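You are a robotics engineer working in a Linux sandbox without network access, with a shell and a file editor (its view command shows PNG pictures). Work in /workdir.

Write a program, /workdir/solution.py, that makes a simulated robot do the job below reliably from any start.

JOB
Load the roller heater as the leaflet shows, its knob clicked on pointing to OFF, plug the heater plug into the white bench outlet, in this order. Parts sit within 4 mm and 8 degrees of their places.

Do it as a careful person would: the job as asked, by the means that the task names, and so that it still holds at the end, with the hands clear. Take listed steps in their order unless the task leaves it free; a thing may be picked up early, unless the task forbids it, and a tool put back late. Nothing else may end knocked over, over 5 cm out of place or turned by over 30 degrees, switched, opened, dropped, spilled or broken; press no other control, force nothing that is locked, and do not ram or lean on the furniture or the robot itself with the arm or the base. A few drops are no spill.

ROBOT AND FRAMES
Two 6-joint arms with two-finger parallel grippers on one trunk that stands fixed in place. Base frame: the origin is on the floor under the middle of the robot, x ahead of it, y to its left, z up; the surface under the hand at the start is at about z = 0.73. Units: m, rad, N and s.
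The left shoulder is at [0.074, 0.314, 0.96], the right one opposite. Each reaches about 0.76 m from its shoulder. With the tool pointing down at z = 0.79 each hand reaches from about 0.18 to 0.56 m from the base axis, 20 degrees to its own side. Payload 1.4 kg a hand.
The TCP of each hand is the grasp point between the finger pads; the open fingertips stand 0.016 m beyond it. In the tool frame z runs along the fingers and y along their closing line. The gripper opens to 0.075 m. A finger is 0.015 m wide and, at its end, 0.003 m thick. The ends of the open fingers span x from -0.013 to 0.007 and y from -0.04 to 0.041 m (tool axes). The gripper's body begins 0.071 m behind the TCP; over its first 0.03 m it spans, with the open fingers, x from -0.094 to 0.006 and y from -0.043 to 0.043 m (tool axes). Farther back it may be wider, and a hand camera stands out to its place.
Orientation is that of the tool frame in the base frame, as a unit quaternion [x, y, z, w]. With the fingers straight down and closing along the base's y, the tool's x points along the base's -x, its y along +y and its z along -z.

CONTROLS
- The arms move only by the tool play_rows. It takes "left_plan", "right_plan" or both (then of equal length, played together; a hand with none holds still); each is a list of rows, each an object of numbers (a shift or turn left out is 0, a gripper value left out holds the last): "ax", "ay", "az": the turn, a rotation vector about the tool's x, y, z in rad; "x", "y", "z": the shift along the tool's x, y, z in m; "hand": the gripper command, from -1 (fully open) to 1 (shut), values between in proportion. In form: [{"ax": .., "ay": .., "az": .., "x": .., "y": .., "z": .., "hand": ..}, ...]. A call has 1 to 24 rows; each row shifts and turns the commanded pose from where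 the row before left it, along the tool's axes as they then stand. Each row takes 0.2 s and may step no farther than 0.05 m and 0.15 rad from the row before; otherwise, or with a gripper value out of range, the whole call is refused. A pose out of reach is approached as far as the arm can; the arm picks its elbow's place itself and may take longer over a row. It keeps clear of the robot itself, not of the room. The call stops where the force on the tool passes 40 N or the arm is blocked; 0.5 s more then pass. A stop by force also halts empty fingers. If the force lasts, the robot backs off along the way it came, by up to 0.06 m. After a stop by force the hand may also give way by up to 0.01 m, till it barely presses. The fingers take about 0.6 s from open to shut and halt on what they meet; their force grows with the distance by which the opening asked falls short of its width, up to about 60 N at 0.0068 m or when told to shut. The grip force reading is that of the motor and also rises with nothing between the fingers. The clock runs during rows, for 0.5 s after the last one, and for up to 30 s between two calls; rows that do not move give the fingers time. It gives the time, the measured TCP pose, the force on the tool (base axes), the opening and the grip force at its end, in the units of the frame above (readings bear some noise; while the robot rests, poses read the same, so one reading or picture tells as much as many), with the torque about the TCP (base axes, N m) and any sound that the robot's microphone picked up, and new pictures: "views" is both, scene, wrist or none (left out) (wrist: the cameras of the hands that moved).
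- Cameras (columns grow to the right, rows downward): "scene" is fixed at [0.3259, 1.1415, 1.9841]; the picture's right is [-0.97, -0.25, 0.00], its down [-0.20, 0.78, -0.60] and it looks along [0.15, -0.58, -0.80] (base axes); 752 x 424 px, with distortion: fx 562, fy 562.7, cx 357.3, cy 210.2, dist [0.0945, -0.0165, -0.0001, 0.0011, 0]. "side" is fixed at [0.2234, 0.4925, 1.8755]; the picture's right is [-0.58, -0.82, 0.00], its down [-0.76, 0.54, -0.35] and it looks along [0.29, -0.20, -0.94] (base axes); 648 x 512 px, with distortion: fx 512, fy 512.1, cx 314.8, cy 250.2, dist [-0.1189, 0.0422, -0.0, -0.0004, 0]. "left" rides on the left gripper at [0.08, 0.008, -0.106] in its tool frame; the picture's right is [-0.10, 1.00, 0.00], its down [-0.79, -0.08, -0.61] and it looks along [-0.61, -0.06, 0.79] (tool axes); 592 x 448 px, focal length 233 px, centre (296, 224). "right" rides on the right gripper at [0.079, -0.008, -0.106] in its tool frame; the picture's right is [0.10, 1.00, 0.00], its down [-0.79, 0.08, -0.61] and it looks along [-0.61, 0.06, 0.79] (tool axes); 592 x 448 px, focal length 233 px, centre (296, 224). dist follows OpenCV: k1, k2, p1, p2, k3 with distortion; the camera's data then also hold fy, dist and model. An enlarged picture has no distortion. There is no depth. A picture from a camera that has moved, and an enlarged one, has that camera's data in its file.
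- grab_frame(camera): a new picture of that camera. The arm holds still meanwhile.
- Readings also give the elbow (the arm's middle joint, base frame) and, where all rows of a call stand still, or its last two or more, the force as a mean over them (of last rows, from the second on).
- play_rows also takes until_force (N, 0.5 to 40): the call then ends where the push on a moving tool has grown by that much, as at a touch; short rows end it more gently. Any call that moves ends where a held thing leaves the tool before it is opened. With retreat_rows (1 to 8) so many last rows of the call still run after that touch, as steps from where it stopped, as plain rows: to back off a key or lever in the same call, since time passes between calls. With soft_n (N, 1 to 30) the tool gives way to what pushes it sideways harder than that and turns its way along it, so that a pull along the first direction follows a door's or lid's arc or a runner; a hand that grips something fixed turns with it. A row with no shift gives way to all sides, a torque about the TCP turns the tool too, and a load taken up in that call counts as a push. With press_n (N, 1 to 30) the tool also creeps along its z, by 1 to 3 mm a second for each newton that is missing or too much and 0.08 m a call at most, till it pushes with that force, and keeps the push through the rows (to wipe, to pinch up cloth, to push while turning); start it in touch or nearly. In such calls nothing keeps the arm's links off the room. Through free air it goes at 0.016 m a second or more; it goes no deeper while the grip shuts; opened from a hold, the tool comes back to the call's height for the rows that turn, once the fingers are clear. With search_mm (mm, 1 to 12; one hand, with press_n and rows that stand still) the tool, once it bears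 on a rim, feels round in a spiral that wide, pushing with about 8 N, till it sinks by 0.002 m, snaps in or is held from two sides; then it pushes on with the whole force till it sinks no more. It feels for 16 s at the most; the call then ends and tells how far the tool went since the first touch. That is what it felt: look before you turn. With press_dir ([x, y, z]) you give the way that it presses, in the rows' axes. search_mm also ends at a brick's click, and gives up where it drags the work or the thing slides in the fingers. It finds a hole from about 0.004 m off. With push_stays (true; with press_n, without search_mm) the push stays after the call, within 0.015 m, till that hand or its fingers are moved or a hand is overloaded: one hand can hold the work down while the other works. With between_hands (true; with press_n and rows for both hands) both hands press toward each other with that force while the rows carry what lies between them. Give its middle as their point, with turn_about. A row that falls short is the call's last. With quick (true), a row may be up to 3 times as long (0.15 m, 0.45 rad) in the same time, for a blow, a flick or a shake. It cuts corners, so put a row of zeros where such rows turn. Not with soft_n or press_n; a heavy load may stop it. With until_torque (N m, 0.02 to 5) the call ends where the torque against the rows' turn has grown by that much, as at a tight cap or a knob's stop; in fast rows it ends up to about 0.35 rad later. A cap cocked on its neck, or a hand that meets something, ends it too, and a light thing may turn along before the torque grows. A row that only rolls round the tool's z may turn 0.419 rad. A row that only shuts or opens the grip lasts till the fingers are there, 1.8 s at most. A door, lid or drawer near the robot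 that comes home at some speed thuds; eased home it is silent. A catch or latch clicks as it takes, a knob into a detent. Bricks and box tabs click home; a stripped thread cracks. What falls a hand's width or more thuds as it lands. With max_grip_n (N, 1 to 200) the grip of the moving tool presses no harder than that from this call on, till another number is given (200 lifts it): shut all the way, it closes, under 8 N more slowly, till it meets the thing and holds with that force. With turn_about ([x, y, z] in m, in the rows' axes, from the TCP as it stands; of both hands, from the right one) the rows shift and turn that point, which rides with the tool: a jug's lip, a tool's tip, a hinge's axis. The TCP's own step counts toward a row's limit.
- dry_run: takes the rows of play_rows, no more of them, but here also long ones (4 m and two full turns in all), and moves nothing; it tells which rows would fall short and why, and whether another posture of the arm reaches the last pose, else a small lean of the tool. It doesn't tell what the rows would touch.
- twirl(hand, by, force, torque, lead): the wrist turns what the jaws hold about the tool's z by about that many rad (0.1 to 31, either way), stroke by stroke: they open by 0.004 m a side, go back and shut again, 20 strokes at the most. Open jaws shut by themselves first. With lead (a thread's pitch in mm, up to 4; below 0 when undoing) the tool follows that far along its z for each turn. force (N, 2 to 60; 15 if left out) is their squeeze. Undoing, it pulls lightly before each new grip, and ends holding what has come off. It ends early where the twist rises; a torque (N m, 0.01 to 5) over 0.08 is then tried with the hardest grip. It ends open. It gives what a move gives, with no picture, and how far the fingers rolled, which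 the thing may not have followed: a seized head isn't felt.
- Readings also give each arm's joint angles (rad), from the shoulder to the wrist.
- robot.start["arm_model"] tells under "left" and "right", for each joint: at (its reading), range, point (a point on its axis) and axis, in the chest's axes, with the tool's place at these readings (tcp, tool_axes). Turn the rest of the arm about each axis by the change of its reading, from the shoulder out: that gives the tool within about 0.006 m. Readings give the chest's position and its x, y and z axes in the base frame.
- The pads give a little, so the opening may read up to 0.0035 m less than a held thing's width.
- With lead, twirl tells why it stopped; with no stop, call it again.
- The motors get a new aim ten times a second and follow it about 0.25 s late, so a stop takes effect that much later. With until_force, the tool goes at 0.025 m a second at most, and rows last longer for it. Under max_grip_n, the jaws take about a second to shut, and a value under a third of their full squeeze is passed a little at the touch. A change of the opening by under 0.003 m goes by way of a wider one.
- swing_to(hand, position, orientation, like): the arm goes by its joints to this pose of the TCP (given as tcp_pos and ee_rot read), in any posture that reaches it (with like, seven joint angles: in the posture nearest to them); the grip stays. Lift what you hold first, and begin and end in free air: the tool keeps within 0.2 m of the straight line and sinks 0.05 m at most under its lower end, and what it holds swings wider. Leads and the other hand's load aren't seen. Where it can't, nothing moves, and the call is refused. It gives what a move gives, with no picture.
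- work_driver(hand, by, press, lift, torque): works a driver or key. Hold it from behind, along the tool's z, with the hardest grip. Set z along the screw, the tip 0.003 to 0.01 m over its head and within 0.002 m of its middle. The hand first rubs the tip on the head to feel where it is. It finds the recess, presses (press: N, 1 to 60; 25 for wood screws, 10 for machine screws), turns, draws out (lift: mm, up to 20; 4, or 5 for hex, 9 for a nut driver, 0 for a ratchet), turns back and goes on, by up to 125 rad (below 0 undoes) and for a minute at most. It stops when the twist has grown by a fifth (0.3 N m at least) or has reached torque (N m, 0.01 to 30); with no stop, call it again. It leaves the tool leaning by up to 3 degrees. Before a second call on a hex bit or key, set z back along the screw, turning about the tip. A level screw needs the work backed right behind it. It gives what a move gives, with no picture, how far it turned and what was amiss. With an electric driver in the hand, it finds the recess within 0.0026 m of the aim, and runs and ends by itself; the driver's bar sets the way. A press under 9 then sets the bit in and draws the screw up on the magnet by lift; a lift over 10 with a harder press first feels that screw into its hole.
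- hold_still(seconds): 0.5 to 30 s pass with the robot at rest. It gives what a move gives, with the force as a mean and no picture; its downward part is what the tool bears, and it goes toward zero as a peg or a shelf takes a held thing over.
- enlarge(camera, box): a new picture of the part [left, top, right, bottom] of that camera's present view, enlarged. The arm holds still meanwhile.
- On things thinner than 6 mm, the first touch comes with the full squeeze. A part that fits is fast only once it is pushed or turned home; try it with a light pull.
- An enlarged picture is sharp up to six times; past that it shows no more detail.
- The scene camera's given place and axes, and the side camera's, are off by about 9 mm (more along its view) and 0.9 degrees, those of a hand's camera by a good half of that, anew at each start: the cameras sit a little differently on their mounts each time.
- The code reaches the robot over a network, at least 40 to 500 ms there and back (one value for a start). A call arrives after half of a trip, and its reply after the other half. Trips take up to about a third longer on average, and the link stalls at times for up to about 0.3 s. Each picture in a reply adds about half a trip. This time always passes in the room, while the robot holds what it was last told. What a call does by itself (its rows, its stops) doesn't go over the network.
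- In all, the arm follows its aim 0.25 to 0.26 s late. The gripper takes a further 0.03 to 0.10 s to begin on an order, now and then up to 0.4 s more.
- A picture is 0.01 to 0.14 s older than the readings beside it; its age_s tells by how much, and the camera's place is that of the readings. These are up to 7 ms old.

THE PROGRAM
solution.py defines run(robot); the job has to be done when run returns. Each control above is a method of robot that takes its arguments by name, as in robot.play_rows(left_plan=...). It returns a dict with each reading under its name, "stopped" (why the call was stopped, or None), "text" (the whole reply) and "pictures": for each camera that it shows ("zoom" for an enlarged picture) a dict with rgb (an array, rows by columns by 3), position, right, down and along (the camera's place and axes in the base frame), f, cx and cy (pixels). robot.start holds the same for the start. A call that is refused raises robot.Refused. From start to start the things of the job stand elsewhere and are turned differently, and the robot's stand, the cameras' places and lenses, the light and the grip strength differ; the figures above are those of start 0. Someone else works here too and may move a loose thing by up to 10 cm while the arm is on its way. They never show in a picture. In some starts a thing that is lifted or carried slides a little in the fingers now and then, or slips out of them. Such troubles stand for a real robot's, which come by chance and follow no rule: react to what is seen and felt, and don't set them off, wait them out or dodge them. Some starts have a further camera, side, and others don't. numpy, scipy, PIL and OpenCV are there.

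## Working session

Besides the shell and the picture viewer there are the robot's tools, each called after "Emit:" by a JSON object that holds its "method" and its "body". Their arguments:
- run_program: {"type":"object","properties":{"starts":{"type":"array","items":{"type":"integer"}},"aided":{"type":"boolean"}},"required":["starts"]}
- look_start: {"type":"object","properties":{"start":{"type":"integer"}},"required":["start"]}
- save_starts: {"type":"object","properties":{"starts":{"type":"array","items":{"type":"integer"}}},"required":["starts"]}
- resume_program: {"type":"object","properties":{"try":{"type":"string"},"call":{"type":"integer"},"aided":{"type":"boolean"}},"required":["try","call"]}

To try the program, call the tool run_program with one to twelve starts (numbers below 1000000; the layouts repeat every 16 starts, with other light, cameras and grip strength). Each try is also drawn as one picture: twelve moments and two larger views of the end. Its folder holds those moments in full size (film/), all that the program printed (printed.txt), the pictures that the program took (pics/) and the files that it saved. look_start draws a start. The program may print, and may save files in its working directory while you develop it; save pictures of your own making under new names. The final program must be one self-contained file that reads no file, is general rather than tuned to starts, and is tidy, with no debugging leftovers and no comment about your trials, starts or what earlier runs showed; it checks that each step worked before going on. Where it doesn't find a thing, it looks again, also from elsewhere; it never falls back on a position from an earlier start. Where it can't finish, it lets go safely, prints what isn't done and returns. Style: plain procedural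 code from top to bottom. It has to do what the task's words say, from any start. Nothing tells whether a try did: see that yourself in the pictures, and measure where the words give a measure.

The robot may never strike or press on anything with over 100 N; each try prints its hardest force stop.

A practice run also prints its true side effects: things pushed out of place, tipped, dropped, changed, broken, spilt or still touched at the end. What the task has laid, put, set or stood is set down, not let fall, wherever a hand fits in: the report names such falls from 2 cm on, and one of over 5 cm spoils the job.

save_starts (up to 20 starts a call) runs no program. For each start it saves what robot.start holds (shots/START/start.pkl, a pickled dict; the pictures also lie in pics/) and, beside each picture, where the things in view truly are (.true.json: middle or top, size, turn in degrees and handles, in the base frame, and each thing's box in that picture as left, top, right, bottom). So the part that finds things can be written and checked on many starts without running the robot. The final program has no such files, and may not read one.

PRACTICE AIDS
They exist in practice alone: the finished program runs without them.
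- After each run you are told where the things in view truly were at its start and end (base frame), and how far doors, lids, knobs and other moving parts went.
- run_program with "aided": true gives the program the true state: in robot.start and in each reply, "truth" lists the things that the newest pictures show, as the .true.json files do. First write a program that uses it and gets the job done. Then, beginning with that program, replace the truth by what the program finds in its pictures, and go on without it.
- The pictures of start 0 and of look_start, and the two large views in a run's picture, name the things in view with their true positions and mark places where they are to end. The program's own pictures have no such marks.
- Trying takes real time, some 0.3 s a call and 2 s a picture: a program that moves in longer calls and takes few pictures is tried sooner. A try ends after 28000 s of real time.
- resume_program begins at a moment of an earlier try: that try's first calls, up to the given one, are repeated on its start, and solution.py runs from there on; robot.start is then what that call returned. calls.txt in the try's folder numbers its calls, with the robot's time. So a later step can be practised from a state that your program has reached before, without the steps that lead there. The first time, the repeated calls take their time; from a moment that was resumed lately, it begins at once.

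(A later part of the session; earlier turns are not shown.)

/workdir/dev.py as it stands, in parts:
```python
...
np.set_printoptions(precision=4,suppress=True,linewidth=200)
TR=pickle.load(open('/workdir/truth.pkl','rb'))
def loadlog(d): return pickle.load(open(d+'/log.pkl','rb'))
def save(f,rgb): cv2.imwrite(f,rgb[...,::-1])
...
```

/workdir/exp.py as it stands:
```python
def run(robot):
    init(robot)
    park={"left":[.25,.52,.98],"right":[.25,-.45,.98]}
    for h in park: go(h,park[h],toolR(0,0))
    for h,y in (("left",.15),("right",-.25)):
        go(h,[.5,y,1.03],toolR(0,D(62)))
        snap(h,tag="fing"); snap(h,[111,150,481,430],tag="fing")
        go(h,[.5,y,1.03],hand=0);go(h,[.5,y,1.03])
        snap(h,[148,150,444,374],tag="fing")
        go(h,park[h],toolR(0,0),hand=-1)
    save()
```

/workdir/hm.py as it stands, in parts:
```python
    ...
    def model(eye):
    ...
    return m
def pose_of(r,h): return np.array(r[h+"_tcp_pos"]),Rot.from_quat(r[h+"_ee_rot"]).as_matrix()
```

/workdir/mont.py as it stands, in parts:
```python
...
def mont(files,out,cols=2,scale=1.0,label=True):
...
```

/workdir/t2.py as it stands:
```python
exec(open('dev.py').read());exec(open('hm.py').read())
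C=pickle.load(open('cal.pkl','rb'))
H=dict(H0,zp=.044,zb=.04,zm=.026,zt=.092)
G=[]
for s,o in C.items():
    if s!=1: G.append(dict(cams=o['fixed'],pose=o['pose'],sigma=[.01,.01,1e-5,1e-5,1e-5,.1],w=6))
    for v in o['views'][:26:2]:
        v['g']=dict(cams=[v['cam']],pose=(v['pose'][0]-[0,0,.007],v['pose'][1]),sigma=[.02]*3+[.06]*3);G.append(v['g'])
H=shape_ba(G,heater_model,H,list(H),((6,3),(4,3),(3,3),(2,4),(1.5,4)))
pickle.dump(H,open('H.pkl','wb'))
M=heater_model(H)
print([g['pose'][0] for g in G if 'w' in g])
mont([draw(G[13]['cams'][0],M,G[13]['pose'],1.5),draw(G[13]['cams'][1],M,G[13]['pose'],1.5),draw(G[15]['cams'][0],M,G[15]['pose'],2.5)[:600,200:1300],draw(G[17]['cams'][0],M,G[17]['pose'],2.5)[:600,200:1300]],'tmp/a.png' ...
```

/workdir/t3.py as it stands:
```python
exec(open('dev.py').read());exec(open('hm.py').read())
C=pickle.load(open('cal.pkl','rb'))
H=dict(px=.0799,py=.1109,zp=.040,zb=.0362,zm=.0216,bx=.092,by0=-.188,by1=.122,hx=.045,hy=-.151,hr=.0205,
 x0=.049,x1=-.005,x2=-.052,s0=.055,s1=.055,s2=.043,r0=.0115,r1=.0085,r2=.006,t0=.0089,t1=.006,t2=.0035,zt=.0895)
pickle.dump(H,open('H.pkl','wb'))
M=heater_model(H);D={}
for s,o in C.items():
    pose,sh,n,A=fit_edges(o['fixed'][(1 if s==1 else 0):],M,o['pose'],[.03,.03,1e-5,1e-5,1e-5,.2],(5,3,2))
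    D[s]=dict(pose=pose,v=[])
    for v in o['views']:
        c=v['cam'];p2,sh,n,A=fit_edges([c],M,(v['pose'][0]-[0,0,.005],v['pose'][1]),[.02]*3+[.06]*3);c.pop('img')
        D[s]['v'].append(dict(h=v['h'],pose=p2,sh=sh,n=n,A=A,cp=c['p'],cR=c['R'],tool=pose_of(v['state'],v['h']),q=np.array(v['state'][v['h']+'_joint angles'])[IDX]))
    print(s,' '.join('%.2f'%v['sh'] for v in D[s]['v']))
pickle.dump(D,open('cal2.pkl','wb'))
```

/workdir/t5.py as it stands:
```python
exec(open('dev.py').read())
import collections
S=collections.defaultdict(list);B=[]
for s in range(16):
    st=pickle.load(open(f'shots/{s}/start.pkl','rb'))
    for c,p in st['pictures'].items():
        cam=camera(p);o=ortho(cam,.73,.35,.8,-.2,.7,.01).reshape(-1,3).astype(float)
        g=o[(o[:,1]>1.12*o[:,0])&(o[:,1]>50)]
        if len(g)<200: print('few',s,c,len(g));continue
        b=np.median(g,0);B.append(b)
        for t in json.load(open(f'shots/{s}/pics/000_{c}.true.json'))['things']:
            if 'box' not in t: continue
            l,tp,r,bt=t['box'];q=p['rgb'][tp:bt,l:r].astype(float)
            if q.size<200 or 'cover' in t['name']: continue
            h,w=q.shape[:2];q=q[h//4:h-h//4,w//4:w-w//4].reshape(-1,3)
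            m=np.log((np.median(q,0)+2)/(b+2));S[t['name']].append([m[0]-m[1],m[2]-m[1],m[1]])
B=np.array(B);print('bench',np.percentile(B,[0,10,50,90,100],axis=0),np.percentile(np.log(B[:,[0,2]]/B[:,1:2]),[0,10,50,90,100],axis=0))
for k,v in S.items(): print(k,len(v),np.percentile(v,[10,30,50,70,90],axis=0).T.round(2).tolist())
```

View /workdir/tmp/a.png

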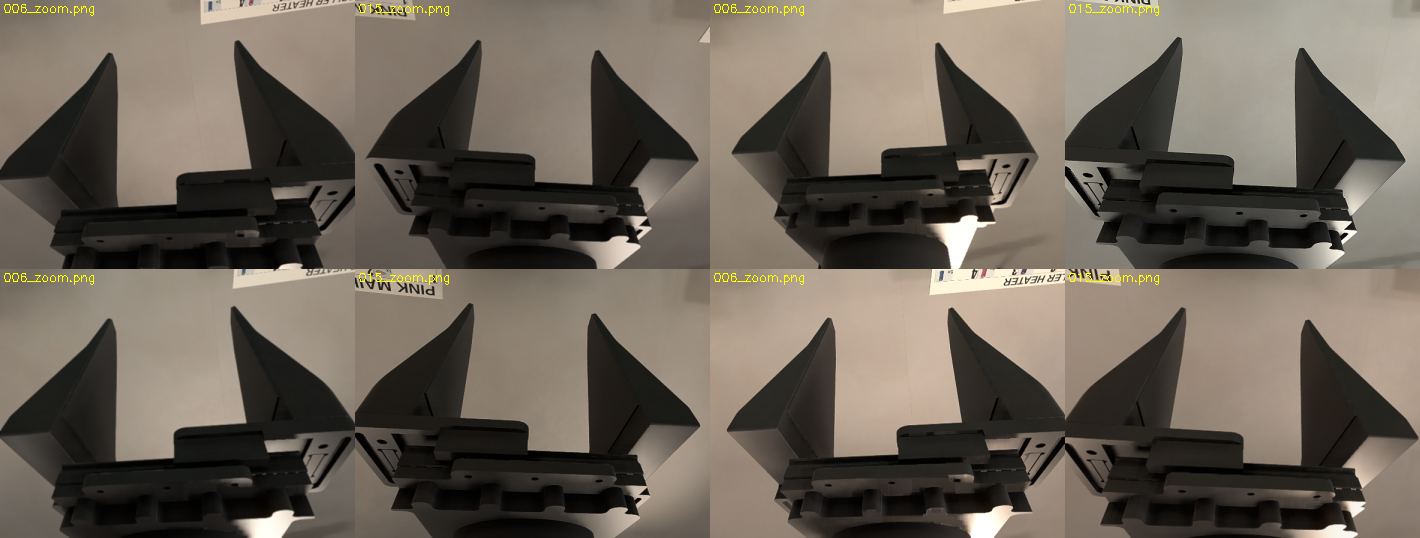

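```bash
mkdir -p /workdir/src /workdir/old; cd /workdir; mv t1.py t2.py t3.py t4.py t5.py exp.py lib0.py old/; cp kin.py vis.py hm.py dev.py old/
cat > src/10_base.py <<'E'
"""Load the roller heater as its leaflet shows and plug it into the bench outlet.

The arms' readings are several millimetres and degrees off, so both arms are first calibrated by looking at
the heater with their hand cameras. Everything else is found in hand-camera pictures too: first roughly, by
colour in a picture laid flat on a level plane, then exactly, by fitting the edges of a simple model.
Poses are 4 x 4 matrices in the base frame; lengths are in metres and angles in radians.
"""
import cv2
import numpy as np
from scipy.spatial.transform import Rotation

UP = np.array([0.0, 0.0, 1.0])
DEGREE = np.pi / 180
BENCH_Z = 0.73

ARMS = {}     # per hand: commanded pose, latest readings, calibration and what it carries
WORLD = {}    # what has been found: the heater, the outlet and the loose things


# ---------------------------------------------------------------- geometry

def unit(v):
    v = np.asarray(v, float)
    return v / np.maximum(np.linalg.norm(v, axis=-1, keepdims=True), 1e-12)


def wrapped(angle):
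    return (angle + np.pi) % (2 * np.pi) - np.pi


def pose_at(place=(0, 0, 0), turn=(0, 0, 0)):
    pose = np.eye(4)
    pose[:3, :3] = cv2.Rodrigues(np.array(turn, float))[0]
    pose[:3, 3] = place
    return pose


def inverse(pose):
    return np.linalg.inv(pose)


def carried(pose, points):
    """Points given in the frame of one or many poses, in the outer frame."""
    return np.asarray(points, float) @ np.swapaxes(pose[..., :3, :3], -1, -2) + (
        pose[..., None, :3, 3] if np.ndim(points) > 1 else pose[..., :3, 3])


def shifted(pose, shift):
    result = np.array(pose)
    result[..., :3, 3] += shift
    return result


def nudged(pose, change):
    """The pose shifted by change[:3] and turned about its own origin by change[3:], in base axes."""
    result = pose_at(pose[:3, 3] + change[:3], change[3:])
    result[:3, :3] = result[:3, :3] @ pose[:3, :3]
    return result


def change_to(goal, pose):
    """The change that nudges pose to goal; works on many poses at once."""
    turn = goal[..., :3, :3] @ np.swapaxes(pose[..., :3, :3], -1, -2)
    return np.concatenate([goal[..., :3, 3] - pose[..., :3, 3], Rotation.from_matrix(turn).as_rotvec()], -1)


def yaw_of(pose):
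    return np.arctan2(pose[1, 0], pose[0, 0])


def tool_pose(place, heading, pitch, roll=0.0):
    """Fingers down, leaning by pitch toward heading; the hand camera then stands on the far side from it."""
    angles = np.stack(np.broadcast_arrays(heading, np.pi - np.asarray(pitch), roll), -1)
    pose = np.zeros(angles.shape[:-1] + (4, 4))
    pose[..., :3, :3] = Rotation.from_euler("ZYZ", angles).as_matrix()
    pose[..., :3, 3] = place
    pose[..., 3, 3] = 1
    return pose


def combinations(*choices):
    return [grid.ravel() for grid in np.meshgrid(*choices, indexing="ij")]


def straight(start, goal, step=0.03, turn_step=0.1):
    """Poses along the straight way to goal, without the start."""
    change = change_to(goal, start)
    count = int(np.ceil(max(np.linalg.norm(change[:3]) / step, np.linalg.norm(change[3:]) / turn_step, 1e-3)))
    return np.array([nudged(start, change * (k + 1) / count) for k in range(count)])


E
cat > src/20_arm.py <<'E'
# ---------------------------------------------------------------- the arms' kinematics

SHOULDER = {"left": np.array([0.06, 0.3, 0.96]), "right": np.array([0.06, -0.3, 0.96])}
SHOULDER_OUT, UPPER_ARM, FOREARM, FOREARM_BEND, WRIST_LINK = 0.02, 0.264, 0.25224, 0.2402, 0.074
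TOOL_LENGTH, TOOL_SIDE = 0.1663, 0.044
JOINT_LOW = np.array([-1.45, -1.40, 0.25, -1.45, -1.45, -1.96])
JOINT_HIGH = np.array([1.45, 1.95, 2.75, 1.45, 1.45, 1.96])
LINK_WEIGHTS = np.array([11.8, 9.8, 4.4, 3.9, 6.9])


def chain(hand, joints):
    """The tool's pose and the torque of gravity about each joint, for one or many sets of joint angles."""
    swing, lift, elbow, nod, side, roll = (joints[..., k, None] for k in range(6))
    out = np.cos(swing) * [1, 0, 0] + np.sin(swing) * [0, 1, 0]
    across = np.cos(swing) * [0, 1, 0] - np.sin(swing) * [1, 0, 0]
    fore = elbow - lift - np.pi / 2
    wrist = np.cos(fore - nod) * out + np.sin(fore - nod) * UP
    normal = np.sin(fore - nod) * out - np.cos(fore - nod) * UP
    z = np.cos(side) * wrist + np.sin(side) * across
    sideways = np.cos(side) * across - np.sin(side) * wrist
    x = np.cos(roll) * normal + np.sin(roll) * sideways
    y = np.cos(roll) * sideways - np.sin(roll) * normal
    at_lift = SHOULDER[hand] + SHOULDER_OUT * out
    at_elbow = at_lift + UPPER_ARM * (np.sin(lift) * out + np.cos(lift) * UP)
    at_nod = at_elbow + FOREARM * (np.cos(fore + FOREARM_BEND) * out + np.sin(fore + FOREARM_BEND) * UP)
    at_side = at_nod + WRIST_LINK * wrist
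    tcp = at_side + TOOL_LENGTH * z + TOOL_SIDE * x
    pose = np.zeros(joints.shape[:-1] + (4, 4))
    pose[..., :3, :] = np.stack([x, y, z, tcp], -1)
    pose[..., 3, 3] = 1
    centres = [(at_lift + at_elbow) / 2, (at_elbow + at_nod) / 2, (at_nod + at_side) / 2, at_side + 0.04 * z,
               at_side + 0.07 * z]
    hinges = [(at_lift, across), (at_elbow, -across), (at_nod, across), (at_side, -normal), (at_side, z)]
    torques = np.zeros(joints.shape)
    for k, (place, axis) in enumerate(hinges):
        lever = sum(weight * (centre - place) for weight, centre in zip(LINK_WEIGHTS[k:], centres[k:]))
        torques[..., k + 1] = lever[..., 0] * axis[..., 1] - lever[..., 1] * axis[..., 0]
    return pose, torques


def joints_for(hand, pose):
    """Joint angles for one or many tool poses; beyond reach, those of the stretched arm."""
    x, z = pose[..., :3, 0], pose[..., :3, 2]
    wrist = pose[..., :3, 3] - TOOL_LENGTH * z - TOOL_SIDE * x - SHOULDER[hand]
    swing = np.arctan2(wrist[..., 1], wrist[..., 0])
    x_out, z_out = (v[..., 0] * np.cos(swing) + v[..., 1] * np.sin(swing) for v in (x, z))
    x_across, z_across = (v[..., 1] * np.cos(swing) - v[..., 0] * np.sin(swing) for v in (x, z))
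    side = np.arcsin(np.clip(z_across, -1, 1))
    slope = np.arctan2(z[..., 2], z_out)
    roll = np.arctan2(x_across / np.maximum(np.cos(side), 1e-6), x_out * np.sin(slope) - x[..., 2] * np.cos(slope))
    out = np.hypot(wrist[..., 0], wrist[..., 1]) - SHOULDER_OUT - WRIST_LINK * np.cos(slope)
    height = wrist[..., 2] - WRIST_LINK * np.sin(slope)
    span = np.clip(np.hypot(out, height), 0.02, UPPER_ARM + FOREARM - 1e-9)
    lift = np.pi / 2 - np.arctan2(height, out) - np.arccos(
        (UPPER_ARM ** 2 + span ** 2 - FOREARM ** 2) / (2 * UPPER_ARM * span))
    elbow = np.arccos((UPPER_ARM ** 2 + FOREARM ** 2 - span ** 2) / (2 * UPPER_ARM * FOREARM)) - FOREARM_BEND
    return np.stack([swing, lift, elbow, wrapped(elbow - lift - np.pi / 2 - slope), side, roll], -1)


def joint_errors(hand, joints, errors):
    """True less read joint angles: a fixed offset and a sag under the arm's own weight."""
    return errors[:6] + errors[6:12] * chain(hand, joints)[1]


def true_pose(hand, read, errors=None):
    joints = joints_for(hand, read)
    return chain(hand, joints + joint_errors(hand, joints, ARMS[hand]["errors"] if errors is None else errors))[0]


def read_joints(hand, pose):
    """What the joints read when the tool truly has this pose."""
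    joints = joints_for(hand, pose)
    return joints - joint_errors(hand, joints, ARMS[hand]["errors"])


def joint_room(hand, pose):
    """How far the joint nearest to its limit is from it; below zero for a pose out of reach."""
    joints = read_joints(hand, pose)
    stretched = joints_for(hand, pose)[..., 2] > np.pi - FOREARM_BEND - 0.01
    return np.where(stretched, -1.0, np.minimum(joints - JOINT_LOW, JOINT_HIGH - joints).min(-1))


def tool_of(hand):
    """The tool's true pose now."""
    return true_pose(hand, ARMS[hand]["read"])


def azimuth(hand, place):
    return np.arctan2(place[1] - SHOULDER[hand][1], place[0] - SHOULDER[hand][0])


E
cat > src/30_vision.py <<'E'
# ---------------------------------------------------------------- pictures

def project(view, points):
    """Pixel positions of points; those behind the camera land far outside the picture."""
    local = (np.asarray(points) - view["pose"][:3, 3]) @ view["pose"][:3, :3]
    pixels = local[..., :2] / np.maximum(local[..., 2:], 1e-3) * view["f"] + view["centre"]
    return np.where(local[..., 2:] > 1e-3, np.clip(pixels, -5000, 5000), -5000)


def ray(view, pixel):
    return unit(view["pose"][:3, :3] @ np.r_[(np.asarray(pixel) - view["centre"]) / view["f"], 1])


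def sample(image, pixels, outside=None):
    flat = np.asarray(pixels, np.float32).reshape(-1, 2)
    grid = np.concatenate([flat, np.zeros((-len(flat) % 1024, 2), np.float32)]).reshape(-1, 1024, 2)
    border = cv2.BORDER_REPLICATE if outside is None else cv2.BORDER_CONSTANT
    values = cv2.remap(image, grid, None, cv2.INTER_LINEAR, borderMode=border, borderValue=(outside or 0,) * 3)
    return values.reshape((-1,) + image.shape[2:])[:len(flat)].reshape(np.shape(pixels)[:-1] + image.shape[2:])


def in_sight(view, points):
    """Which points lie in the picture and not behind the hand."""
    return sample(view["mask"], project(view, points), outside=255) == 0


def mask_off(view, points):
    """Mark the picture as hidden behind the convex body with these corners."""
    cv2.fillConvexPoly(view["mask"], cv2.convexHull(project(view, points).astype(np.int32)), 255)


def view_from(hand, picture, read, gap):
    """A hand camera's picture with the camera's true pose, and the hand masked off."""
    tool = true_pose(hand, read)
    view = {"hand": hand, "read": read, "tool": tool, "f": picture["f"],
            "centre": np.array([picture["cx"], picture["cy"]]) - 0.5,
            "pose": tool @ camera_mount(hand, ARMS[hand]["errors"]),
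            "image": cv2.GaussianBlur(picture["rgb"].astype(np.float32), (0, 0), 0.7),
            "mask": np.pad(np.zeros(np.array(picture["rgb"].shape[:2]) - 6, np.uint8), 3, constant_values=255)}
    for sign in (-1, 1):
        for part in (FINGER[:2], FINGER[1:]):
            mask_off(view, carried(tool, [(x, sign * (gap / 2 + y), z + 0.0015) for z, back, thick in part
                                          for x in (back, 0.0075) for y in (-0.0015, thick + 0.0015)]))
    wide = max(gap / 2 + 0.03, 0.048)
    mask_off(view, carried(tool, np.transpose(combinations((-0.094, 0.008), (-wide, wide), (-0.055, -0.1)))))
    return view


def camera_mount(hand, errors):
    return ARMS[hand]["mount"] @ pose_at(errors[12:15], errors[15:18])


def look(robot, hand, around=None, radius=0.06):
    """A new picture of the hand's camera, enlarged on a place if one is given."""
    arm = ARMS[hand]
    width, height = arm["picture size"]
    if around is not None:
        local = carried(inverse(tool_of(hand) @ camera_mount(hand, arm["errors"])), around)
        depth = max(local[2], 0.03)
        zoom = min(height / (2 * arm["f"] * radius / depth), 6)
        if zoom > 1.15:
            size = np.round(np.array([width, height]) / zoom)
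            corner = np.round(np.clip(local[:2] / depth * arm["f"] + ([width, height] - size) / 2, 0,
                                      [width, height] - size))
            reply = robot.enlarge(camera=hand, box=[int(v) for v in (*corner, *(corner + size))])
            return view_from(hand, reply["pictures"]["zoom"], arm["read"], arm["gap"])
    return view_from(hand, robot.grab_frame(camera=hand)["pictures"][hand], arm["read"], arm["gap"])


def level_grid(low, high, z, cell):
    """Points of a level plane, in rows along x and columns along y."""
    xs, ys = np.arange(low[0], high[0], cell), np.arange(low[1], high[1], cell)
    return np.stack(np.broadcast_arrays(xs[:, None], ys[None, :], z), -1)


def laid_flat(view, grid):
    """The picture's colours at the points of a grid, and where the grid is in sight."""
    pixels = project(view, grid)
    return sample(view["image"], pixels), sample(view["mask"], pixels, outside=255) == 0


def disc(radius, cell, hole=-1.0):
    """A filter that averages over a disc or a ring."""
    span = np.arange(-int(radius / cell) - 1, int(radius / cell) + 2) * cell
    distance = np.hypot(span[:, None], span[None, :])
    weights = np.clip((radius - distance) / cell + 0.5, 0, 1) * np.clip((distance - hole) / cell + 0.5, 0, 1)
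    return (weights / weights.sum()).astype(np.float32)


def averaged(image, kernel):
    return cv2.filter2D(image.astype(np.float32), -1, kernel, borderType=cv2.BORDER_CONSTANT)


def peaks(score, least, apart):
    """Cells of the highest scores, at least so many cells apart, best first."""
    score = np.array(score, np.float32)
    found = []
    while score.max() > least and len(found) < 30:
        cell = np.unravel_index(score.argmax(), score.shape)
        found.append(cell)
        cv2.circle(score, (int(cell[1]), int(cell[0])), int(apart), -1e9, -1)
    return found


# ---------------------------------------------------------------- fitting a model's edges to pictures
# A model is a function of the eye's place that gives the edges seen from there, one row for each sample:
# point, direction along the edge, outward direction, and +1 if it is brighter outside, -1 if darker, else 0.

def edges(points, along, outward, contrast=0):
    points = np.atleast_2d(points)
    return np.hstack([points, np.broadcast_to(along, points.shape), np.broadcast_to(outward, points.shape),
                      np.full((len(points), 1), contrast)])


def line(start, end, outward, count, contrast=0):
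    start, end = np.array(start, float), np.array(end, float)
    points = start + (end - start) * ((np.arange(count) + 0.5) / count)[:, None]
    return edges(points, unit(end - start), np.array(outward, float), contrast)


def ring(centre, radius, count, contrast=0):
    angles = (np.arange(count) + 0.5) * 2 * np.pi / count
    outward = np.stack([np.cos(angles), np.sin(angles), 0 * angles], 1)
    return edges(centre + radius * outward, outward[:, [1, 0, 2]] * [-1, 1, 0], outward, contrast)


def rectangle(x0, x1, y0, y1, z, corner, counts, contrast=0):
    return np.vstack([line([x, y0 + corner, z], [x, y1 - corner, z], [sign, 0, 0], counts[0], contrast)
                      for x, sign in ((x0, -1), (x1, 1))] +
                     [line([x0 + corner, y, z], [x1 - corner, y, z], [0, sign, 0], counts[1], contrast)
                      for y, sign in ((y0, -1), (y1, 1))])


def flanks(x, y, radius, z0, z1, eye, count, contrast=0):
    """The two outlines of an upright cylinder."""
    toward = np.arctan2(eye[1] - y, eye[0] - x)
    spread = np.arccos(min(radius / max(np.hypot(eye[0] - x, eye[1] - y), 1e-6), 1))
    sides = [np.array([np.cos(angle), np.sin(angle), 0]) for angle in (toward - spread, toward + spread)]
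    return np.vstack([line(radius * side + [x, y, z0], radius * side + [x, y, z1], side, count, contrast)
                      for side in sides])


def facing(rows, eye):
    return ((eye - rows[:, :3]) * rows[:, 6:9]).sum(1) > 0


def behind_posts(points, eye, posts):
    """Which points are hidden by upright cylinders (x, y, radius, foot, top) that they are no part of."""
    if len(posts) == 0:
        return np.zeros(len(points), bool)
    x, y, radius, foot, top = np.asarray(posts, float).T
    dx, dy, dz = (eye - points).T[:, :, None]
    px, py, pz = points[:, 0, None] - x, points[:, 1, None] - y, points[:, 2, None]
    a, b, squared = dx * dx + dy * dy + 1e-12, px * dx + py * dy, px * px + py * py
    root = np.sqrt(np.maximum(b * b - a * (squared - (radius + 0.0005) ** 2), 0))
    dz = np.where(np.abs(dz) < 1e-6, 1e-6, dz)
    at_foot, at_top = (foot - pz) / dz, (top + 0.0005 - pz) / dz
    enters = np.maximum(np.maximum((-b - root) / a, np.minimum(at_foot, at_top)), 0)
    leaves = np.minimum(np.minimum((-b + root) / a, np.maximum(at_foot, at_top)), 1)
    own = (squared < (radius + 0.0015) ** 2) & (pz > foot - 0.001) & (pz < top + 0.001)
    return ((leaves > enters) & ~own).any(1)


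def edges_in(view, model, pose, posts=()):
    """A model's visible edges: their rows, pixels and outward normals in the picture."""
    eye = view["pose"][:3, 3]
    rows = model(carried(inverse(pose), eye))
    points = carried(pose, rows[:, :3])
    seen = in_sight(view, points) & ~behind_posts(points, eye, posts)
    rows, points = rows[seen], points[seen]
    pixels = project(view, points)
    along, outward = (project(view, points + 1e-4 * rows[:, k:k + 3] @ pose[:3, :3].T) - pixels for k in (3, 6))
    normals = unit(along[:, ::-1] * [-1, 1])
    return rows, pixels, normals * np.where((outward * normals).sum(1) < 0, -1, 1)[:, None]


def nearest_edges(view, pixels, normals, contrast, reach):
    """Along each normal: how many pixels away the best edge within reach lies, and its strength."""
    steps = np.arange(-int(2 * reach) - 3, int(2 * reach) + 4) / 2
    across = pixels[:, None] + normals[:, None] * steps[None, :, None]
    along = normals[:, None, ::-1] * [-1, 1]
    colours = sum(sample(view["image"], across + k * along) for k in (-1.2, 0, 1.2)) / 3
    slope, steps = (colours[:, 3:] - colours[:, :-3]) / 1.5, (steps[3:] + steps[:-3]) / 2
    strength = np.where(contrast[:, None] * slope.sum(2) < 0, 0, np.linalg.norm(slope, axis=2) / 3 ** 0.5)
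    peak = (strength[:, 1:-1] >= strength[:, 2:]) & (strength[:, 1:-1] > strength[:, :-2])
    nearness = np.exp(-0.5 * (steps[1:-1] / (0.7 * reach)) ** 2)
    best = (np.sqrt(np.minimum(strength[:, 1:-1], 40)) * peak * nearness).argmax(1) + 1
    row = np.arange(len(pixels))
    before, top, after = (strength[row, best + k] for k in (-1, 0, 1))
    fraction = np.clip(0.5 * (before - after) / np.minimum(before - 2 * top + after, -1e-6), -1, 1)
    return steps[best] + fraction / 2, top * peak[row, best - 1]


def fit_edges(views, model, pose, spread, reaches=(8, 5, 3, 2, 1.5), posts=(), faint=2.0):
    """Move a model, by about spread at most, till its edges lie on those in the pictures.

    Gives the pose, the share of the visible edges that were met, and the information matrix of the pose.
    """
    start, prior = pose, np.diag(1 / np.asarray(spread, float) ** 2)
    for reach in reaches:
        matches = []
        for view in views:
            rows, pixels, normals = edges_in(view, model, pose, posts)
            if len(rows) >= 6:
                away, strength = nearest_edges(view, pixels, normals, rows[:, 9], reach)
                matches.append((view, rows[:, :3], pixels + normals * away[:, None], normals,
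                                np.clip((strength - faint) / (3 * faint), 0, 1)))
        if not matches:
            return start, 0.0, prior
        trust = np.concatenate([match[4] for match in matches])
        for sharpness in (2.5, 3.0, 3.5, 4.0):
            slopes, misses = [], []
            for view, local, targets, normals, _ in matches:
                points = carried(pose, local)
                pixels = project(view, points)
                axes = view["pose"][:3, :3]
                depth = (points - view["pose"][:3, 3]) @ axes[:, 2]
                slope = np.c_[normals * view["f"], -((pixels - view["centre"]) * normals).sum(1)] @ axes.T
                slope /= depth[:, None]
                slopes.append(np.hstack([slope, np.cross(points - pose[:3, 3], slope)]))
                misses.append(((targets - pixels) * normals).sum(1))
            slopes, misses = np.vstack(slopes), np.concatenate(misses)
            scale = max(0.5, reach / sharpness)
            weights = trust / (1 + (misses / scale) ** 2) ** 2 / (2 * scale) ** 2
            information = slopes.T @ (slopes * weights[:, None]) + prior
            pose = nudged(pose, np.linalg.solve(information,
                                                slopes.T @ (weights * misses) - prior @ change_to(pose, start)))
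    return pose, float(((np.abs(misses) < 0.8) & (trust > 0)).mean()), information


def swung_onto_edges(view, model, pose, span, rolls=(0.0,), posts=()):
    """Coarse search: swing the model about the camera, by up to span pixels, onto the picture's edges."""
    soft = cv2.GaussianBlur(view["image"], (0, 0), 1.4)
    gradient = np.dstack([cv2.Sobel(soft, cv2.CV_32F, 1, 0), cv2.Sobel(soft, cv2.CV_32F, 0, 1)]) / 24
    gradient = np.pad(gradient, ((span, span), (span, span), (0, 0)))
    steps = np.arange(0, 2 * span + 1, 2)
    eye = pose_at(view["pose"][:3, 3])
    best, best_score = pose, -1
    for roll in rolls:
        rolled = eye @ pose_at(turn=roll * unit(pose[:3, 3] - eye[:3, 3])) @ inverse(eye) @ pose
        rows, pixels, normals = edges_in(view, model, rolled, posts)
        if len(rows) < 6:
            continue
        score = np.zeros((len(steps), len(steps)))
        for (column, row), (nx, ny), contrast in zip(np.round(pixels).astype(int), normals, rows[:, 9]):
            patch = gradient[row:row + 2 * span + 1:2, column:column + 2 * span + 1:2]
            across, along = patch[..., :3] * nx + patch[..., 3:] * ny, patch[..., 3:] * nx - patch[..., :3] * ny
            strength = np.maximum((np.abs(across) - np.abs(along)).sum(2), 0)
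            score += strength / (strength + 6) * (contrast * across.sum(2) >= 0) / len(rows)
        if score.max() > best_score:
            row, column = np.unravel_index(score.argmax(), score.shape)
            middle = pixels.mean(0)
            swing = np.cross(ray(view, middle), ray(view, middle + steps[[column, row]] - span))
            best, best_score = eye @ pose_at(turn=swing) @ inverse(eye) @ rolled, score.max()
    return best


E
cat > src/25_shapes.py <<'E'
# ---------------------------------------------------------------- shapes

# Sections of a finger: height along the tool's z, the x of its back edge, its thickness.
FINGER = [(0.016, -0.005, 0.003), (-0.003, -0.018, 0.005), (-0.058, -0.07, 0.026)]
FINGERTIP = (0.005, 0.0012, 0.016)

# The heater's frame: on the bench under the middle of the dark plate, x to the back row, y away from the knob.
PLATE_X, PLATE_Y, PLATE_Z = 0.0799, 0.1109, 0.04
BODY_X, BODY_Y, BODY_Z, BAND_Z = 0.092, (-0.188, 0.122), 0.0362, 0.0216
WELL, WELL_RADIUS = (0.045, -0.151), 0.0205
PEG_TOP = 0.0895
ROWS = {"large": {"x": 0.049, "count": 4, "pitch": 0.055, "peg": 0.0115, "tip": 0.0089},
        "medium": {"x": -0.005, "count": 4, "pitch": 0.055, "peg": 0.0085, "tip": 0.006},
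        "small": {"x": -0.052, "count": 5, "pitch": 0.043, "peg": 0.006, "tip": 0.0035}}
PEGS = [(kind, row["x"], (k - (row["count"] - 1) / 2) * row["pitch"])
        for kind, row in ROWS.items() for k in range(row["count"])]


def heater_edges(eye):
    plate = rectangle(-PLATE_X, PLATE_X, -PLATE_Y, PLATE_Y, PLATE_Z, 0.006, (24, 16), 1)
    plate[facing(plate, eye), 2] = BODY_Z
    body = rectangle(-BODY_X, BODY_X, *BODY_Y, BODY_Z, 0.015, (28, 16), -1)
    body[facing(body, eye), 2] = BAND_Z
    rows = [plate, body, ring([*WELL, BODY_Z], WELL_RADIUS, 16, 1)]
    for kind, x, y in PEGS:
        rows += [flanks(x, y, ROWS[kind]["peg"], PLATE_Z + 0.012, PEG_TOP - 0.008, eye, 4),
                 ring([x, y, PEG_TOP], ROWS[kind]["tip"], 10)]
    rows = np.vstack(rows)
    pegs = [(x, y, ROWS[kind]["peg"], PLATE_Z, PEG_TOP) for kind, x, y in PEGS]
    return rows[~behind_posts(rows[:, :3], eye, pegs)]


E
cat > src/40_calib.py <<'E'
# ---------------------------------------------------------------- calibration
# An arm's errors: six joint offsets, six joint compliances, and the shift and turn of its camera on the mount.

ERROR_SPREAD = np.array([0.04] * 6 + [0.004] * 6 + [0.004, 0.004, 0.008] + [0.009] * 3)
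HEATER_SPREAD = np.array([0.05, 0.05, 0.001, 1e-5, 1e-5, 0.1])
SIGHTING_NOISE = np.diag([0.0004] * 3 + [0.001] * 3) ** 2


def fingertips_in(view, gap):
    """Pixels of the two fingertips, seen against a bright background, or None."""
    grey = view["image"].mean(2)
    tips = carried(view["tool"], [(FINGERTIP[0], sign * (gap / 2 + FINGERTIP[1]), FINGERTIP[2]) for sign in (-1, 1)])
    span = int(0.13 * view["f"])
    found = []
    for column, row in project(view, tips).astype(int):
        patch = grey[max(row - span, 0):row + span, max(column - span, 0):column + span]
        dark, bright = np.percentile(patch, (5, 60))
        _, labels, stats, _ = cv2.connectedComponentsWithStats((patch < (dark + bright) / 2).astype(np.uint8))
        if bright < dark + 25 or not labels[-1].any():
            return None
        finger = np.bincount(labels[-1][labels[-1] > 0]).argmax()
        top = stats[finger, cv2.CC_STAT_TOP]
        if top < 3 or (labels[top:top + 4] == finger).sum() > 0.09 * view["f"]:
            return None
        middle = np.nonzero(labels[top:top + 4] == finger)[1].mean()
        above, below = patch[top - 1:top + 1, int(round(middle))]
        fraction = np.clip((above - (dark + bright) / 2) / max(above - below, 1), 0, 1)
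        found.append((middle + max(column - span, 0), top - 1 + fraction + max(row - span, 0)))
    return carried(inverse(view["tool"]), tips), (np.array(found) - view["centre"]) / view["f"]


def calibration_misses(hand, errors, heater):
    """Weighted differences between what the hand's camera has seen and what these errors would show it."""
    arm = ARMS[hand]
    mount = camera_mount(hand, errors)
    misses = [errors / ERROR_SPREAD]
    for tips, directions in arm["fingertips"]:
        local = carried(inverse(mount), tips)
        misses.append((local[:, :2] / local[:, 2:] - directions).ravel() / 0.001)
    if arm["sightings"]:
        reads, cameras, seen, weights = (np.array(part) for part in zip(*arm["sightings"]))
        expected = cameras @ inverse(true_pose(hand, reads, errors) @ mount) @ heater
        weighted = (weights @ change_to(expected, seen)[:, :, None])[:, :, 0]
        misses.append((weighted / (1 + (weighted ** 2).mean(1, keepdims=True) / 9) ** 0.25).ravel())
    return np.concatenate(misses)


def adjust_calibration(rounds=3):
    """Least squares for both arms' errors and the heater's pose, over all that has been seen so far."""
    spread = np.r_[ERROR_SPREAD, ERROR_SPREAD, HEATER_SPREAD]
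    for _ in range(rounds):
        heater = WORLD["heater"]
        normal = np.zeros((42, 42))
        pull = np.zeros(42)
        normal[36:, 36:] = np.eye(6)
        pull[38] = (BENCH_Z - heater[2, 3]) / HEATER_SPREAD[2]
        for first, hand in ((0, "left"), (18, "right")):
            errors = ARMS[hand]["errors"]
            misses = calibration_misses(hand, errors, heater)
            slopes = np.zeros((len(misses), 42))
            for k, step in enumerate(np.diag(ERROR_SPREAD) / 100):
                slopes[:, first + k] = (calibration_misses(hand, errors + step, heater) - misses) * 100
            for k in (0, 1, 2, 5):
                moved = nudged(heater, np.diag(HEATER_SPREAD)[k] / 100)
                slopes[:, 36 + k] = (calibration_misses(hand, errors, moved) - misses) * 100
            normal += slopes.T @ slopes
            pull -= slopes.T @ misses
        change = np.linalg.solve(normal, pull) * spread
        ARMS["left"]["errors"] = ARMS["left"]["errors"] + change[:18]
        ARMS["right"]["errors"] = ARMS["right"]["errors"] + change[18:36]
        WORLD["heater"] = nudged(heater, change[36:])


def heater_roughly(view):
    """The heater's pose by its dark plate in a white surround, or None."""
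    cell = 0.004
    grid = level_grid((0.25, -0.3), (0.95, 0.9), BENCH_Z + PLATE_Z, cell)
    colours, seen = laid_flat(view, grid)
    tint = np.log(colours + 2) - np.log(bench_colour(view) + 2)
    not_bench = tint[..., 0] - tint[..., 1] > 0.15
    white, dark = seen & not_bench & (tint[..., 1] > 0.15), seen & not_bench & (tint[..., 1] < -0.1)
    a, b = np.meshgrid(*[np.arange(-55, 56) * cell] * 2, indexing="ij")
    best, best_score = None, 0.8
    for yaw in np.arange(-45, 46, 3) * DEGREE:
        x, y = a * np.cos(yaw) + b * np.sin(yaw), b * np.cos(yaw) - a * np.sin(yaw)
        plate = (np.abs(x) < PLATE_X) & (np.abs(y) < PLATE_Y)
        rim = (np.abs(x) < BODY_X) & (y > BODY_Y[0]) & (y < BODY_Y[1]) & ~plate
        score = averaged(dark - 0.5 * white, plate / plate.sum()) + averaged(white - 1.0 * dark, rim / rim.sum())
        if score.max() > best_score:
            place = grid[np.unravel_index(score.argmax(), score.shape)]
            best, best_score = pose_at(place - PLATE_Z * UP, yaw * UP), score.max()
    return best


def sight_heater(view, coarse=False, posts=()):
    """Fit the heater in a picture and keep the result for the calibration. Gives its pose as seen, or None."""
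    pose = WORLD["heater"]
    if coarse:
        pose = swung_onto_edges(view, heater_edges, pose, 2 * int(0.07 * view["f"]), np.array([-4, 0, 4]) * DEGREE)
    spread = [0.02] * 3 + [0.06] * 3 if coarse else [0.004] * 3 + [0.015] * 3
    reaches = (10, 8, 5, 3, 2, 1.5) if coarse else (5, 3, 2, 1.5)
    pose, share, information = fit_edges([view], heater_edges, pose, spread, reaches, posts)
    note("sight", view["hand"], coarse, share, change_to(pose, WORLD["heater"]) * 1e3)  #DBG
    if share < 0.6:
        return None
    weight = np.linalg.cholesky(inverse(inverse(information) + SIGHTING_NOISE)).T
    ARMS[view["hand"]]["sightings"].append((view["read"], view["pose"], pose, weight))
    return pose


def bench_colour(view):
    """The colour of the green bench in this camera, kept from the last picture that showed enough of it."""
    colours, seen = laid_flat(view, level_grid((0.3, -0.3), (0.8, 0.8), BENCH_Z, 0.008))
    green = colours[seen & (colours[..., 1] > 1.12 * colours[..., 0]) & (colours[..., 1] > 0.8 * colours[..., 2])]
    if len(green) > 150:
        ARMS[view["hand"]]["bench colour"] = np.median(green, 0)
    return ARMS[view["hand"]]["bench colour"]


E
cat > src/35_move.py <<'E'
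# ---------------------------------------------------------------- moving

OPEN_GAP = 0.075


def take_readings(reply):
    for hand, arm in ARMS.items():
        arm["read"] = pose_at(reply[hand + "_tcp_pos"], Rotation.from_quat(reply[hand + "_ee_rot"]).as_rotvec())
        arm["gap"] = reply[hand + "_finger_gap"]
        arm["force"] = np.array(reply[hand + "_wrist_force"])


def begin(start):
    WORLD.clear()
    WORLD.update(heater=pose_at((0, 0, BENCH_Z)), things=[], fixtures=[])
    for hand in SHOULDER:
        ARMS[hand] = {"errors": np.zeros(18), "fingertips": [], "sightings": [], "lag": np.zeros(6), "load": None,
                      "bench colour": np.array([90.0, 130.0, 120.0])}
    take_readings(start)
    for hand, arm in ARMS.items():
        picture = start["pictures"][hand]
        axes = Rotation.from_matrix(np.transpose([picture["right"], picture["down"], picture["along"]]))
        arm["mount"] = inverse(arm["read"]) @ pose_at(picture["position"], axes.as_rotvec())
        arm["picture size"], arm["f"] = picture["rgb"].shape[1::-1], picture["f"]
        arm["command"] = arm["read"]


E
cat > devlib.py <<'E'
import glob,pickle,json,sys,time
def _load():
    s=''.join(open(f).read() for f in sorted(glob.glob('/workdir/src/*.py')))
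    open('/workdir/tmp/all.py','w').write(s)
    return compile(s,'/workdir/tmp/all.py','exec')
exec(_load())
from mont import mont
np.set_printoptions(precision=3,suppress=True,linewidth=200)
TR=pickle.load(open('/workdir/truth.pkl','rb'))
VERB=True
def note(*a):
    if VERB: print(*[round(x,4) if isinstance(x,float) else x for x in a])
def dump(*a,**k): pass
def loadlog(d): return pickle.load(open(d+'/log.pkl','rb'))
def start_of(s): return pickle.load(open(f'/workdir/shots/{s%16}/start.pkl','rb'))
def read_of(r,h): return pose_at(r[h+"_tcp_pos"],Rotation.from_quat(r[h+"_ee_rot"]).as_rotvec())
def bgr(view,scale=1): return cv2.resize(np.clip(view['image'][...,::-1],0,255).astype(np.uint8),None,fx=scale,fy=scale,interpolation=cv2.INTER_CUBIC)
def draw(view,model,pose,scale=2,img=None,col=(0,255,0),posts=()):
    im=bgr(view,scale) if img is None else img
    E,u,n=edges_in(view,model,pose,posts)
    for a,b in zip(u,n[:,::-1]*[-1,1]):
        a=(a+.5)*scale-.5
        cv2.line(im,tuple(((a-b*1.5)*16).astype(int)),tuple(((a+b*1.5)*16).astype(int)),col,1,cv2.LINE_AA,4)
    return im
E
cat > t1.py <<'E'
exec(open('devlib.py').read())
st=start_of(0);begin(st)
for h in ARMS:
    q=joints_for(h,ARMS[h]['read']);print(q,st[h+'_joint angles'],np.abs(chain(h,q)[0]-ARMS[h]['read']).max(),chain(h,q)[1]); print(ARMS[h]['mount'])
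rng=np.random.default_rng(0);q=rng.uniform(JOINT_LOW*.5,JOINT_HIGH*.8,(1000,6));q[:,2]=rng.uniform(1.2,2.7,1000);q[:,1]=rng.uniform(.2,1,1000);print(np.abs(joints_for('left',chain('left',q)[0])-q).max())
for s in (18,31,36,41):
    begin(start_of(s))
    for l in loadlog(f'runs/007_start{s}'):
        if 'cam' in l and l['box']:
            h=l['cam'];g=l['state'][h+'_finger_gap']
            v=view_from(h,l['r']['pictures']['zoom'],read_of(l['state'],h),g)
            f=fingertips_in(v,g)
            if f is None: print('none');continue
            ARMS[h]['fingertips'].append(f);print(s,h,g,f[1].ravel(),np.linalg.norm(f[1][0]-f[1][1]).round(4))
    adjust_calibration()
    for h in ARMS: print(h,ARMS[h]['errors'][12:]*1e3,calibration_misses(h,ARMS[h]['errors'],WORLD['heater'])[18:])
E
python3 t1.py
```

```text
[0.798 0.054 1.399 1.367 0.004 0.792] [-0.799, 0.054, 0.0, 1.742, 1.367, 1.574, -0.792] 2.3245294578089215e-16 [ 0.     5.475 -5.036 -0.034 -0.003  0.   ]
[[-0.098 -0.786 -0.611  0.08 ]
 [ 0.995 -0.077 -0.06   0.009]
 [-0.    -0.614  0.789 -0.106]
 [ 0.     0.     0.     1.   ]]
[ 0.757  0.285  1.794  1.502 -0.004  0.757] [0.757, 0.284, 0.0, 1.347, 1.503, 1.574, 0.757] 3.3306690738754696e-16 [ 0.     7.294 -5.001  0.012  0.003 -0.   ]
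[[ 0.098 -0.787 -0.609  0.08 ]
 [ 0.995  0.077  0.06  -0.008]
 [-0.001 -0.612  0.791 -0.106]
 [ 0.     0.     0.     1.   ]]
1.021405182655144e-14
18 left 0.075 [-0.304 -0.082  0.269 -0.137] 0.5749
18 left 0.038 [-0.172 -0.094  0.129 -0.124] 0.3029
18 right 0.075 [-0.243 -0.139  0.291 -0.093] 0.5364
18 right 0.038 [-0.114 -0.128  0.168 -0.104] 0.2821
left [ 3.006  0.169  7.526  0.271  0.221 11.192] [-0.694 -0.147  0.498  0.047  1.256 -0.222 -1.035  0.314]
right [-2.984  0.408 -1.808 -0.191 -1.943 -1.703] [-0.412 -0.118  0.478 -0.194  0.782  0.15  -0.874  0.164]
31 left 0.075 [-0.282 -0.087  0.226 -0.127] 0.5089
31 left 0.0378 [-0.165 -0.096  0.103 -0.117] 0.2685
none
31 right 0.038 [-0.152 -0.141  0.138 -0.115] 0.2908
left [ 4.711  0.088 -9.462 -0.27   2.189 -4.48 ] [-1.164  0.166  0.632 -0.25   1.936 -0.125 -1.361  0.213]
right [ 1.369  1.83   3.249 -1.265  1.218 -1.786] [ 0.016  0.089 -0.004 -0.075]
none
36 left 0.0381 [-0.177 -0.109  0.117 -0.138] 0.2952
36 right 0.0752 [-0.278 -0.164  0.276 -0.119] 0.5559
36 right 0.0379 [-0.144 -0.154  0.148 -0.13 ] 0.2931
left [ 4.612  1.851  4.836 -0.811  1.819 12.052] [-0.002 -0.485  0.041  0.492]
right [ 0.305  3.875  2.907 -2.88  -1.281  3.238] [-0.962 -0.447  0.846 -0.14   1.822  0.479 -1.704  0.144]
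41 left 0.0752 [-0.262 -0.099  0.285 -0.145] 0.5494
41 left 0.0381 [-0.136 -0.11   0.152 -0.134] 0.2894
41 right 0.0752 [-0.268 -0.146  0.292 -0.091] 0.5631
41 right 0.0382 [-0.131 -0.133  0.164 -0.103] 0.2969
left [-1.737  1.064 -0.005 -0.964 -2.051 -2.511] [-0.693 -0.009  0.399 -0.165  1.184  0.043 -0.905  0.142]
right [ -2.134   0.571   4.548  -0.146   3.227 -12.395] [-0.122  0.021  0.872 -0.128  0.529  0.42  -1.297 -0.318]
```

```bash
cd /workdir; sed -i 's/FINGERTIP = (0.005, 0.0012, 0.016)/FINGERTIP = (0.005, 0.0016, 0.016)/' src/25_shapes.py; cat > t1.py <<'E'
exec(open('devlib.py').read())
ims=[]
for s in (31,36):
    begin(start_of(s))
    for l in loadlog(f'runs/007_start{s}'):
        if 'cam' in l and l['box']:
            h=l['cam'];g=l['state'][h+'_finger_gap']
            v=view_from(h,l['r']['pictures']['zoom'],read_of(l['state'],h),g)
            if fingertips_in(v,g) is None:
                tips = carried(v["tool"], [(FINGERTIP[0], sign * (g / 2 + FINGERTIP[1]), FINGERTIP[2]) for sign in (-1, 1)])
                for c,r in project(v,tips).astype(int):
                    p=v['image'].mean(2)[r-48:r+48,c-48:c+48];d,b=np.percentile(p,(5,60));print(d,b);ims+=[np.dstack([p]*3).astype(np.uint8),np.dstack([(p<(d+b)/2)*255]*3).astype(np.uint8)]
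mont(ims,'tmp/a.png',8,1.5)
E
python3 t1.py
```

```text
41.29677200317383 158.47552490234375
38.282793045043945 169.26109313964844
33.3543062210083 143.4089813232422
26.556300163269043 152.1819305419922
```

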